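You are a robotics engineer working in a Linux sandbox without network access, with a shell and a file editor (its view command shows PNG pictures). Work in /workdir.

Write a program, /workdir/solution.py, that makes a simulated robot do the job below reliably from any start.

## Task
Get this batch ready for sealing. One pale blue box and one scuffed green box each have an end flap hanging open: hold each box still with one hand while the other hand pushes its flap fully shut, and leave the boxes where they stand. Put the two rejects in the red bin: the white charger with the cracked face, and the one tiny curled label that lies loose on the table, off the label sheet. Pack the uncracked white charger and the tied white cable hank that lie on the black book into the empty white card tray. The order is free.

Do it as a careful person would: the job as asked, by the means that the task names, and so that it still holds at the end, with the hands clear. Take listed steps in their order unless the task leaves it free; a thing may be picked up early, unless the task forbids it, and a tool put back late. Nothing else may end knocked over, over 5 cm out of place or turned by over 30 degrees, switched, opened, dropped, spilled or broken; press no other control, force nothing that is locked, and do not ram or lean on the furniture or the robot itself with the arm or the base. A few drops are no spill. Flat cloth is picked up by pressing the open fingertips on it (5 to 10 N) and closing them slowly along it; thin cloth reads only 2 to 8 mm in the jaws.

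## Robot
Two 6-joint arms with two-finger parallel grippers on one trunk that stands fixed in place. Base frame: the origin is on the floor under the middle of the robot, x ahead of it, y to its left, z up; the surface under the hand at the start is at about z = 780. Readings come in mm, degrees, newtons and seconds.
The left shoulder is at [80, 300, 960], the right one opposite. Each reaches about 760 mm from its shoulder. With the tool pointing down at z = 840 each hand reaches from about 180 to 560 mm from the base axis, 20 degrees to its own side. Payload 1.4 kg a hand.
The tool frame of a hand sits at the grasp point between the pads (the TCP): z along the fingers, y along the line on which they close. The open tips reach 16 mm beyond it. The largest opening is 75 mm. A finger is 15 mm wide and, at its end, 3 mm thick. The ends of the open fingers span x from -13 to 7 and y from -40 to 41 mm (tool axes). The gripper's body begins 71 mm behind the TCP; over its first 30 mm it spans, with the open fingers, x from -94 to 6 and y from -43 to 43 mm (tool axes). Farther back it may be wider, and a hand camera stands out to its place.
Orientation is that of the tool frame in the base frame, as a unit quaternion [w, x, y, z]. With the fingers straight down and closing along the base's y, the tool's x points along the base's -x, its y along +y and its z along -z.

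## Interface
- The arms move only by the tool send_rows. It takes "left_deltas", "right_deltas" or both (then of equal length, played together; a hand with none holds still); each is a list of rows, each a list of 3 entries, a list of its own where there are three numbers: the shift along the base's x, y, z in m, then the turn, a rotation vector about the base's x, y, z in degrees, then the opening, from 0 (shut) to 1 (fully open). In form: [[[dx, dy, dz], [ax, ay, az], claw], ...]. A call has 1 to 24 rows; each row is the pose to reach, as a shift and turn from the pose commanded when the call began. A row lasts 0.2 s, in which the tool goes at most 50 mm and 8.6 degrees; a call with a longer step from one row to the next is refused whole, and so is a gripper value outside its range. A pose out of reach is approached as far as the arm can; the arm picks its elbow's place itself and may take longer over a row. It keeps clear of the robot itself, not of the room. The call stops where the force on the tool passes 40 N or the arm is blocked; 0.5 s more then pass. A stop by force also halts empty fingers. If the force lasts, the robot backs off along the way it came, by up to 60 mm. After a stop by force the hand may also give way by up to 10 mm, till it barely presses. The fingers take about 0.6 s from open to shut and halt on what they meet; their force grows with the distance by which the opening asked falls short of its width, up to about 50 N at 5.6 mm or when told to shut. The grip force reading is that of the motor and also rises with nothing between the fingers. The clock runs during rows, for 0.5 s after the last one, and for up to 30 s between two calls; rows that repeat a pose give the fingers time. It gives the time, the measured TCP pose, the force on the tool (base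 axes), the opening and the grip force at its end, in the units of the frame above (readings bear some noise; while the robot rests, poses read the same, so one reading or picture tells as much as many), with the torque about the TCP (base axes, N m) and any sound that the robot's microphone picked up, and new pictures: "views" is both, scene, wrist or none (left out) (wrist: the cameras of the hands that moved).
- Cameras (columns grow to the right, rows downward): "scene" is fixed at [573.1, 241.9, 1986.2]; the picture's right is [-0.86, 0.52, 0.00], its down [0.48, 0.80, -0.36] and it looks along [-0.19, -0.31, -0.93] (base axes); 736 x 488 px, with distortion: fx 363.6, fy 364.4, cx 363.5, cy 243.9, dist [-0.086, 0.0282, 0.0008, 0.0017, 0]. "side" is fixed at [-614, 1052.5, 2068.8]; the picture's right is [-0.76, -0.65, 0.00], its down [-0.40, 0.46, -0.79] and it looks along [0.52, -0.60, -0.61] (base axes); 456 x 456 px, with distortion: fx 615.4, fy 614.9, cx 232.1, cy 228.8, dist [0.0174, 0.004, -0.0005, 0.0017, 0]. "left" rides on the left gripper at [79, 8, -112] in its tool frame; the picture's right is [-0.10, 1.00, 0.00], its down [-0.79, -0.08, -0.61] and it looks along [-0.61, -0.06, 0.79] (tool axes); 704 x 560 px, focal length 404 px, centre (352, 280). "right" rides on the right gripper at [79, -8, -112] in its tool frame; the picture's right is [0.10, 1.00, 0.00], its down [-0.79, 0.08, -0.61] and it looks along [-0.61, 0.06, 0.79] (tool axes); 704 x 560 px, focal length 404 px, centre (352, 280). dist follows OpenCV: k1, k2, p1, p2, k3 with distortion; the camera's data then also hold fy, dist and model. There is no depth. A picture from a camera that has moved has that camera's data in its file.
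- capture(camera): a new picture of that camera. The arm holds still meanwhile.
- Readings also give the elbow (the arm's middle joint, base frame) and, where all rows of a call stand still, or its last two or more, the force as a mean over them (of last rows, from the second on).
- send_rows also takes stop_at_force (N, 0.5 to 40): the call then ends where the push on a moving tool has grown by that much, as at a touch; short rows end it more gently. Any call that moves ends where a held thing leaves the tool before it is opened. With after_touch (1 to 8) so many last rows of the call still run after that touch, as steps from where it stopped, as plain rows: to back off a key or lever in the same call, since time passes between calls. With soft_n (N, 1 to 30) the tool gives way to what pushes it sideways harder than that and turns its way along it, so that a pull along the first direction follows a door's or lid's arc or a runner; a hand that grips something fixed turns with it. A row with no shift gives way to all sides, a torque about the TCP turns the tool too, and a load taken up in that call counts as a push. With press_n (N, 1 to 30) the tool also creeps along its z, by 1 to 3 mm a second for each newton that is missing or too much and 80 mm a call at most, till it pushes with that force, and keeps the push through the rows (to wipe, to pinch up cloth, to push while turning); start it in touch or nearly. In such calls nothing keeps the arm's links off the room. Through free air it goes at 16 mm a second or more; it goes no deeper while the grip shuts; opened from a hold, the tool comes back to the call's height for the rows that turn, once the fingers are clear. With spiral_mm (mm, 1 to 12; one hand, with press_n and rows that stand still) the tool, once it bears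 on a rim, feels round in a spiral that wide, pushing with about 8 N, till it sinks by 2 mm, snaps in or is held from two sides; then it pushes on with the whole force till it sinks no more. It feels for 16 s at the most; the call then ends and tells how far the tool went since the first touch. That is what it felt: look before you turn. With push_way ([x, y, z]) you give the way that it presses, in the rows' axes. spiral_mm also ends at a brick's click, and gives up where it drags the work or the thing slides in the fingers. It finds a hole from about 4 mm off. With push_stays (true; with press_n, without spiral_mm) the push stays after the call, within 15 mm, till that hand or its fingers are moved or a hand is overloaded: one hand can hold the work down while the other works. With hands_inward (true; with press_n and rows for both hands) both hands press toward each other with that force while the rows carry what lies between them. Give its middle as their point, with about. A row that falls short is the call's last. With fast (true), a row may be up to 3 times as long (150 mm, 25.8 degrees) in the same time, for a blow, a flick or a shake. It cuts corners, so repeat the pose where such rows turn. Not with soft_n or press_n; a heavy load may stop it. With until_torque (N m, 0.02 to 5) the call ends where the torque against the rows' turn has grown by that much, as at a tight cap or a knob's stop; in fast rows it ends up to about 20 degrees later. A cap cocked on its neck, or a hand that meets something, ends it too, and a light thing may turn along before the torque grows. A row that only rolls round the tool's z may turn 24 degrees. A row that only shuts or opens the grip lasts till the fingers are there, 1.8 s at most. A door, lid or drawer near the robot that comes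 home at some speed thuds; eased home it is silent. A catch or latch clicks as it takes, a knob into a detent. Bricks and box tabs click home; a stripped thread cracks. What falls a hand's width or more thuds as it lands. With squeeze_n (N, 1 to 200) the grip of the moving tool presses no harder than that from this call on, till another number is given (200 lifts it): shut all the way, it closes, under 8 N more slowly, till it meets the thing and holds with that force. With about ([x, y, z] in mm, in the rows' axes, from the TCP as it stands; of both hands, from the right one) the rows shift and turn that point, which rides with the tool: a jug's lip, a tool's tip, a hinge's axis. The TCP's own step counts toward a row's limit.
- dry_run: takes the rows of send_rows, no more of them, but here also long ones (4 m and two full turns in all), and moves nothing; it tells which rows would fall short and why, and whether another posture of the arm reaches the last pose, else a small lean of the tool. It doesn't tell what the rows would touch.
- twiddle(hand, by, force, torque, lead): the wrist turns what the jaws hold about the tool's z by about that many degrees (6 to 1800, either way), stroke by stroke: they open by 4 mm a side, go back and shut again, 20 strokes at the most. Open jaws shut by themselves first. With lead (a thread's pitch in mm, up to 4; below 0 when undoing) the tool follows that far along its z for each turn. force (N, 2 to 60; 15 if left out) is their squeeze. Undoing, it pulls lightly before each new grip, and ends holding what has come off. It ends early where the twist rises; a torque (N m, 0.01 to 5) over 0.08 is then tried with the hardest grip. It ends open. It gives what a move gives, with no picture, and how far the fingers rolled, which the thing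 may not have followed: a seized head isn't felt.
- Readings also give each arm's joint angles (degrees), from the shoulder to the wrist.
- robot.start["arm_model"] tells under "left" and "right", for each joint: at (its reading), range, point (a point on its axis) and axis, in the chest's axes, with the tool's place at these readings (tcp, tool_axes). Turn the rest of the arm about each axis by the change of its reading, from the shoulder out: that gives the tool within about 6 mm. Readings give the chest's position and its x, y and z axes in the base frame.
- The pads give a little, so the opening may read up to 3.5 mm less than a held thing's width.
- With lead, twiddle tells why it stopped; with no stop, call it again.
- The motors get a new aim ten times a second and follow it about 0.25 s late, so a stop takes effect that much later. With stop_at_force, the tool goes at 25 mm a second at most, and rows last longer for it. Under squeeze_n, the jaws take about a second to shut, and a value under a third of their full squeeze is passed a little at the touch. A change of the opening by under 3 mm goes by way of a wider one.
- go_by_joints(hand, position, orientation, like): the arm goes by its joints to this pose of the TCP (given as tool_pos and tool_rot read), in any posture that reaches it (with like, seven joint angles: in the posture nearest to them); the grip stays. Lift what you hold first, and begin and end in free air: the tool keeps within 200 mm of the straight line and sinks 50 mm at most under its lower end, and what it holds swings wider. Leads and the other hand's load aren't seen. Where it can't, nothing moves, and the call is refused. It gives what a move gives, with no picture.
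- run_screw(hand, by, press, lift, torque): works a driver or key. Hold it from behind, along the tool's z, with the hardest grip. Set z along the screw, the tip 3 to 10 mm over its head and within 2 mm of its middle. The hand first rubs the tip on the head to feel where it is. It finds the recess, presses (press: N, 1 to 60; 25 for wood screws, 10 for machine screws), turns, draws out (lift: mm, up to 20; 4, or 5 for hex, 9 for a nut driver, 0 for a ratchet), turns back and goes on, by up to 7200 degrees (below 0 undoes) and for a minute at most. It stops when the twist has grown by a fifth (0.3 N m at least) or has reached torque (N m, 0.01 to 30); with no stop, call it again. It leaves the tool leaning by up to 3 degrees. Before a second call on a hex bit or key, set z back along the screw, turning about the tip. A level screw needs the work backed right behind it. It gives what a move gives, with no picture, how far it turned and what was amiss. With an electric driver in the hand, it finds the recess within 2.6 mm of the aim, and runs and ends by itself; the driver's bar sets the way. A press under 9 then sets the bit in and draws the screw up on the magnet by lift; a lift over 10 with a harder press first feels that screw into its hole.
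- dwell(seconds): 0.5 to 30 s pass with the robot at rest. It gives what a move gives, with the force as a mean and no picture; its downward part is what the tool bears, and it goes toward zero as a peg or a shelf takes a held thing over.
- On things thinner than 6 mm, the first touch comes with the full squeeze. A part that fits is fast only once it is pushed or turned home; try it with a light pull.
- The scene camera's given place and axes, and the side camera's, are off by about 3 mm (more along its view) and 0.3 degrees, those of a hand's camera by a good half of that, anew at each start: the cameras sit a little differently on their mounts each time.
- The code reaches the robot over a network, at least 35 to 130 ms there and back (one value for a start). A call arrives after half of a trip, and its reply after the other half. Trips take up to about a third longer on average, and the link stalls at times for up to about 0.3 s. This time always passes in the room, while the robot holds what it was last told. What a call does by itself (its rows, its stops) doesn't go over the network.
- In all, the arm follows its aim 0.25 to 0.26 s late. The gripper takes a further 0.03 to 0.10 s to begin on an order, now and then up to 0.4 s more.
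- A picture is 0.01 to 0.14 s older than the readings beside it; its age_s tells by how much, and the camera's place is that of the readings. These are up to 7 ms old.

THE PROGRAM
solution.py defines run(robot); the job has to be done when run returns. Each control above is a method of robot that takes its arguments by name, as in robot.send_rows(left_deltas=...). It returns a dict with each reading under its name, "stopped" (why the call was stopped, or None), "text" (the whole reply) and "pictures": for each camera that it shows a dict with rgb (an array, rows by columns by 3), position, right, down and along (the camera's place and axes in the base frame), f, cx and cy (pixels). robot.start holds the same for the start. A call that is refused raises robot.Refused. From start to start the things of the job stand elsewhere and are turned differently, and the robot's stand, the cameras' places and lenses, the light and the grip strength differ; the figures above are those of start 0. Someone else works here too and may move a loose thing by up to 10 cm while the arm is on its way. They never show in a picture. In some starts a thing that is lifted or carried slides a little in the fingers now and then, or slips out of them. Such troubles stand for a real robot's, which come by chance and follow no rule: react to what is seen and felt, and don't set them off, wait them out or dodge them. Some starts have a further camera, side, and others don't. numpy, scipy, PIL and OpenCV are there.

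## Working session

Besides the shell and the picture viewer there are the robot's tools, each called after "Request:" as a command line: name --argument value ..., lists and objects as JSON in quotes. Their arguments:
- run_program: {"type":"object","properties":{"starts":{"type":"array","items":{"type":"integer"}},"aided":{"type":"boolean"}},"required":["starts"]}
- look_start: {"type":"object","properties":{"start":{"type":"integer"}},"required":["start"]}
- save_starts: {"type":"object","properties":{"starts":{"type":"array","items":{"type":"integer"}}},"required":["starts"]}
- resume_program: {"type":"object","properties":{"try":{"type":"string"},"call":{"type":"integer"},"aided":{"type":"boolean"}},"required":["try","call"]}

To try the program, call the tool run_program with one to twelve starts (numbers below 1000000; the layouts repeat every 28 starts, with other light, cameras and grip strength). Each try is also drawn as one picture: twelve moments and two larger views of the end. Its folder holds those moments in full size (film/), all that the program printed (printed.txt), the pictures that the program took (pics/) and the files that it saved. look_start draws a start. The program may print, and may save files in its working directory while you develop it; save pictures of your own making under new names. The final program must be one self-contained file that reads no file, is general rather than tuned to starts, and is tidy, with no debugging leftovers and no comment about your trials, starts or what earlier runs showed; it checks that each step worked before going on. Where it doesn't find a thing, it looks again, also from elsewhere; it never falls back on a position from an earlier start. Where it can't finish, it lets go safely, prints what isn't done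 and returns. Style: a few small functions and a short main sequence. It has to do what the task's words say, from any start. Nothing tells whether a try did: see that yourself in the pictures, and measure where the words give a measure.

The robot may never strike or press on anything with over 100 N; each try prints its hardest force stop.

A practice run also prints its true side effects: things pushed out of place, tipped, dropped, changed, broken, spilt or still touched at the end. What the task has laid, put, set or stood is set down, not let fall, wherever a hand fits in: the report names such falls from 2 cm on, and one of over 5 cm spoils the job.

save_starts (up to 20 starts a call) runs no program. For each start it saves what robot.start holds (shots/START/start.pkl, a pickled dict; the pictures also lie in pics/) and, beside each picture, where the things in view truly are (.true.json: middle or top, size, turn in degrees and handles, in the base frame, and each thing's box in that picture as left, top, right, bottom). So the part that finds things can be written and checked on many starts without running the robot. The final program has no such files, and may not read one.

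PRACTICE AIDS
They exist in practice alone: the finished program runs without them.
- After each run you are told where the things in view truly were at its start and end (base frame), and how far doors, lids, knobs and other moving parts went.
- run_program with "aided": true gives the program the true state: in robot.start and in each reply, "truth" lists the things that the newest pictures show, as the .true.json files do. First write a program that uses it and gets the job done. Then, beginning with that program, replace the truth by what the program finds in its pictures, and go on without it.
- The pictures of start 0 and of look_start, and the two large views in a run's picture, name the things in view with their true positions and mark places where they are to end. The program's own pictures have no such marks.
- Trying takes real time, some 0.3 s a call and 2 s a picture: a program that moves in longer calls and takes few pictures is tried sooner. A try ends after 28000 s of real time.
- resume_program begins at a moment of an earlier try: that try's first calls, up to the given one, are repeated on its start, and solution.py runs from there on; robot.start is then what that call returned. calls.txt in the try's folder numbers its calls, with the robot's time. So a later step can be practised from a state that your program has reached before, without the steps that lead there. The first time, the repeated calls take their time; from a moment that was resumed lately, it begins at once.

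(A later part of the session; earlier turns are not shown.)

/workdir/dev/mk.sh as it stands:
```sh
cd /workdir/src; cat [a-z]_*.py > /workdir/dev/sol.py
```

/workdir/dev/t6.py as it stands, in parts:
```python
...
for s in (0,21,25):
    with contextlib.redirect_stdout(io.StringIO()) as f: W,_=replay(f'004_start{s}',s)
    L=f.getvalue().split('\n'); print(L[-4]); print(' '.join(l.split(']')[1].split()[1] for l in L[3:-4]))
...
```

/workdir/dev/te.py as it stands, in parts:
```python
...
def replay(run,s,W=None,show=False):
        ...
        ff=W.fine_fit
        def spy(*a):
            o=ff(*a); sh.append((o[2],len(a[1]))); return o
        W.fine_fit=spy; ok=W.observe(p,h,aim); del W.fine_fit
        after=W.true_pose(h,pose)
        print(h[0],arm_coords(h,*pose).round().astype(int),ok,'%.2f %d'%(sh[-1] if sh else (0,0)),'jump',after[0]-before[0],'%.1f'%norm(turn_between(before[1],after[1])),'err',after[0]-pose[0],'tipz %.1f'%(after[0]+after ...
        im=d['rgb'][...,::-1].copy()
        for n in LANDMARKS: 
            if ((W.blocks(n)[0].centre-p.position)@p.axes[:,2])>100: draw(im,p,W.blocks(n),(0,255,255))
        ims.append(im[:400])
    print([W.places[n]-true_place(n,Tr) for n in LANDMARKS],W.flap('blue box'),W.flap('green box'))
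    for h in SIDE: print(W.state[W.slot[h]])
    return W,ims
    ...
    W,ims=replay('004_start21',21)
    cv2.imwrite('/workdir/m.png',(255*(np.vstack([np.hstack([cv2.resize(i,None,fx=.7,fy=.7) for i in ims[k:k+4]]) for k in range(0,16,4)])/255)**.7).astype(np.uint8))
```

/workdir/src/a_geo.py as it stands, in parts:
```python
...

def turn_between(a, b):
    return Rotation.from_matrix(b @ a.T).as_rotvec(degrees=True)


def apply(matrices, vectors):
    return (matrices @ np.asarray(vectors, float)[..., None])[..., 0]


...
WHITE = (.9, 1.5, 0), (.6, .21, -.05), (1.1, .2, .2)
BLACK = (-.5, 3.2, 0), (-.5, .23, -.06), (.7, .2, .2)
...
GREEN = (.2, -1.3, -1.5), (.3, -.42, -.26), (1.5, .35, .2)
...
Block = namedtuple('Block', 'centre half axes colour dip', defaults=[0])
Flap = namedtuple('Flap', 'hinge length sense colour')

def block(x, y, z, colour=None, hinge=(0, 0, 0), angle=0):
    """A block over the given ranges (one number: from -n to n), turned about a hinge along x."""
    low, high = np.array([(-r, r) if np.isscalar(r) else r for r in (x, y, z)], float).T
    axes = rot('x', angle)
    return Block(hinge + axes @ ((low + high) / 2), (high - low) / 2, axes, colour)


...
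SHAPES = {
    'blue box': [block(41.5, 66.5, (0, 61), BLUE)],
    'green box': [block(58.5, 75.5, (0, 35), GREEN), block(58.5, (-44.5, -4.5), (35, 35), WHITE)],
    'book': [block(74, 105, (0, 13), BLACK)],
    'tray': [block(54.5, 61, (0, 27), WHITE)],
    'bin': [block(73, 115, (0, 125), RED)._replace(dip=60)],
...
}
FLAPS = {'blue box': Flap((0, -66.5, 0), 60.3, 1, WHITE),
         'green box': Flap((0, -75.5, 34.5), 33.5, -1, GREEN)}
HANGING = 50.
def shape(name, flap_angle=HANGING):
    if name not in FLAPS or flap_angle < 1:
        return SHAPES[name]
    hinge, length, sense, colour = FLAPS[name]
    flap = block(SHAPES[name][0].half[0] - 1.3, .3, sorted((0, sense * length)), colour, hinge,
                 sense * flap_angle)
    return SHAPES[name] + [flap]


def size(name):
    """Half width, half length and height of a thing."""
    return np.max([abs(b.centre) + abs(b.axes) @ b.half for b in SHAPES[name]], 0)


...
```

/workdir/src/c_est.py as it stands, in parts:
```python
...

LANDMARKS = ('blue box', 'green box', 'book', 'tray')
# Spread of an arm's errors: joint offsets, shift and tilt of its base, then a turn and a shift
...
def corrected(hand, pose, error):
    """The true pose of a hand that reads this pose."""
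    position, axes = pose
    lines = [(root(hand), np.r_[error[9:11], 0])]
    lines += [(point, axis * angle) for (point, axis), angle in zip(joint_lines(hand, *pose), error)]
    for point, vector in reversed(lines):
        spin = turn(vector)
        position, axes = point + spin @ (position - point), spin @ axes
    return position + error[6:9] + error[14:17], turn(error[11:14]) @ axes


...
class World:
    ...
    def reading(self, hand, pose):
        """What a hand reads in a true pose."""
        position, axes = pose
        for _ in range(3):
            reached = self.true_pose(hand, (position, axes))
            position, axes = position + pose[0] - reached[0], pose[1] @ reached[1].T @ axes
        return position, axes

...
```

```bash
cd /workdir/src; python3 - <<'E'
a=open('a_geo.py').read()
a=a.replace("(0, 35), GREEN), block","(1.5, 35), GREEN), block").replace("block(74, 105, (0, 13), BLACK)","block(74.4, 105.2, (1.5, 12.6), BLACK)")
a=a.replace("Flap = namedtuple('Flap', 'hinge length sense colour')","Flap = namedtuple('Flap', 'hinge length sense colour tab')")
a=a.replace("60.3, 1, WHITE)","60, 1, WHITE, 14)").replace("33.5, -1, GREEN)","33.7, -1, GREEN, 0)")
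i=a.index("    hinge, length, sense, colour = FLAPS"); j=a.index("def size")
a=a[:i]+'''    hinge, length, sense, colour, tab = FLAPS[name]
    half, hung = SHAPES[name][0].half[0] - 1.5, (colour, hinge, sense * flap_angle)
    flap = [block(half, .3, sorted((0, sense * length)), *hung)]
    return SHAPES[name] + flap + [block(half, (0, tab), (length, length), *hung)] * (tab > 0)


'''+a[j:]
a=a.replace("return Rotation.from_matrix(b @ a.T).as_rotvec(degrees=True)","return Rotation.from_matrix(b @ inverse(a)).as_rotvec(degrees=True)")
a=a.replace("def turn_between","def inverse(axes):\n    return np.swapaxes(axes, -1, -2)\n\n\ndef turn_between")
open('a_geo.py','w').write(a)
c=open('c_est.py').read()
c=c.replace("LANDMARKS = ('blue box', 'green box', 'book', 'tray')","LANDMARKS = ('blue box', 'green box', 'book', 'tray', 'bin')")
c=c.replace("point + spin @ (position - point), spin @ axes","point + apply(spin, position - point), spin @ axes")
c=c.replace("pose[1] @ reached[1].T @ axes","pose[1] @ inverse(reached[1]) @ axes")
open('c_est.py','w').write(c)
E
cd ../dev; sh mk.sh; sed -i "s/    L=f.getvalue().split('\\\\n'); print(L\[-4\]);.*/    L=f.getvalue().split('\\\\n'); print(L[-4])/" t6.py; python3 t6.py | cut -c1-200 | grep -v '^[0-9lr]'; cat > t7.py <<'E'
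from te import *
import io, contextlib
out=[]
for s in (0,21,25):
    with contextlib.redirect_stdout(io.StringIO()): W,ims=replay(f'004_start{s}',s)
    red=[(np.mean((i[...,2].astype(int)-i[...,1])>35),k) for k,i in enumerate(ims)]
    out+=[ims[k] for _,k in sorted(red)[::-1][:3]]
cv2.imwrite('/workdir/m.png',(255*(np.vstack([np.hstack([cv2.resize(i,None,fx=.9,fy=.9) for i in out[k:k+3]]) for k in range(0,9,3)])/255)**.6).astype(np.uint8))
E
sed -i 's/p.axes\[:,2\])>100: draw/p.axes[:,2])>60: draw/' te.py; python3 t7.py
```

```text
[array([ 1.5, -3. ,  0.2]), array([ 1.1, -3.3,  0.2]), array([ 2.9, -1.9,  0.1]), array([ 1.3, -2.8,  0.3]), array([ 1.2, -5. , -0.2])] 50.841375620928055 45.08184453865708
[array([-0.2, -2.8,  0. ]), array([ 0.3, -2.5, -0.1]), array([ 1.8, -3. ,  0.1]), array([ 0.9, -3.2,  0.2]), array([-1.9, -6.7, -0.5])] 51.15973775212135 47.25204719182726
[array([ 6.3, -2.8,  0.2]), array([ 6.6, -2.2,  0.1]), array([ 7.5, -2. ,  0. ]), array([ 7.2, -2.1,  0.5]), array([ 6.3, -3.5,  0.1])] 39.23008045927366 47.56920822782935
('blue box', 0) 1576 grow -x-y-z +x+y+z [ 0.   0.4 -0.1  0.2  0.2  0. ] mad 0.33
('blue box', 1) 354 grow -x-y-z +x+y+z [-0.1  0.   0.6  0.1  0.  -0.6] mad 0.46
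('bin', 0) 855 grow -x-y-z +x+y+z [ 0.1  0.  -0.4  0.1  0.  -0.1] mad 0.49
('green box', 0) 1047 grow -x-y-z +x+y+z [ 0.2 -0.3 -0.8  0.2  0.1 -0.1] mad 0.41
('book', 0) 1292 grow -x-y-z +x+y+z [ 0.2  0.1 -0.7  0.8  0.  -0.6] mad 0.6
('tray', 0) 1262 grow -x-y-z +x+y+z [ 0.1 -0.  -0.2  0.  -0.  -0. ] mad 0.35
('blue box', 2) 214 grow -x-y-z +x+y+z [-0.  -0.1  0.  -2.  -1.   0. ] mad 0.59
('green box', 1) 444 grow -x-y-z +x+y+z [-0.   0.1  0.   0.2  0.   0. ] mad 0.25
('green box', 2) 301 grow -x-y-z +x+y+z [-0.6  0.  -0.4 -0.2  0.   0.7] mad 0.44
[array([-0.9, -4.8,  0. ]), array([ 1. , -2.9,  0.2]), array([ 3. , -1.6,  0.1]), array([ 1.4, -2.6,  0.3]), array([ 1.2, -4.9, -0.3])] 51.00982096831654 46.627630195095115
[ 0.6  0.6 -0.1 -1.9 -2.   0.6 -9.1 -1.4  0.6  0.3 -0.8 -0.3 -0.  -0.1 -0.1 -1.1  0.4]
[ 0.   0.4  0.6  2.5  0.  -1.5 11.9 -3.1 -3.  -0.2 -1.  -0.2 -0.1 -0.1  2.5 -1.4 -0.8]
```

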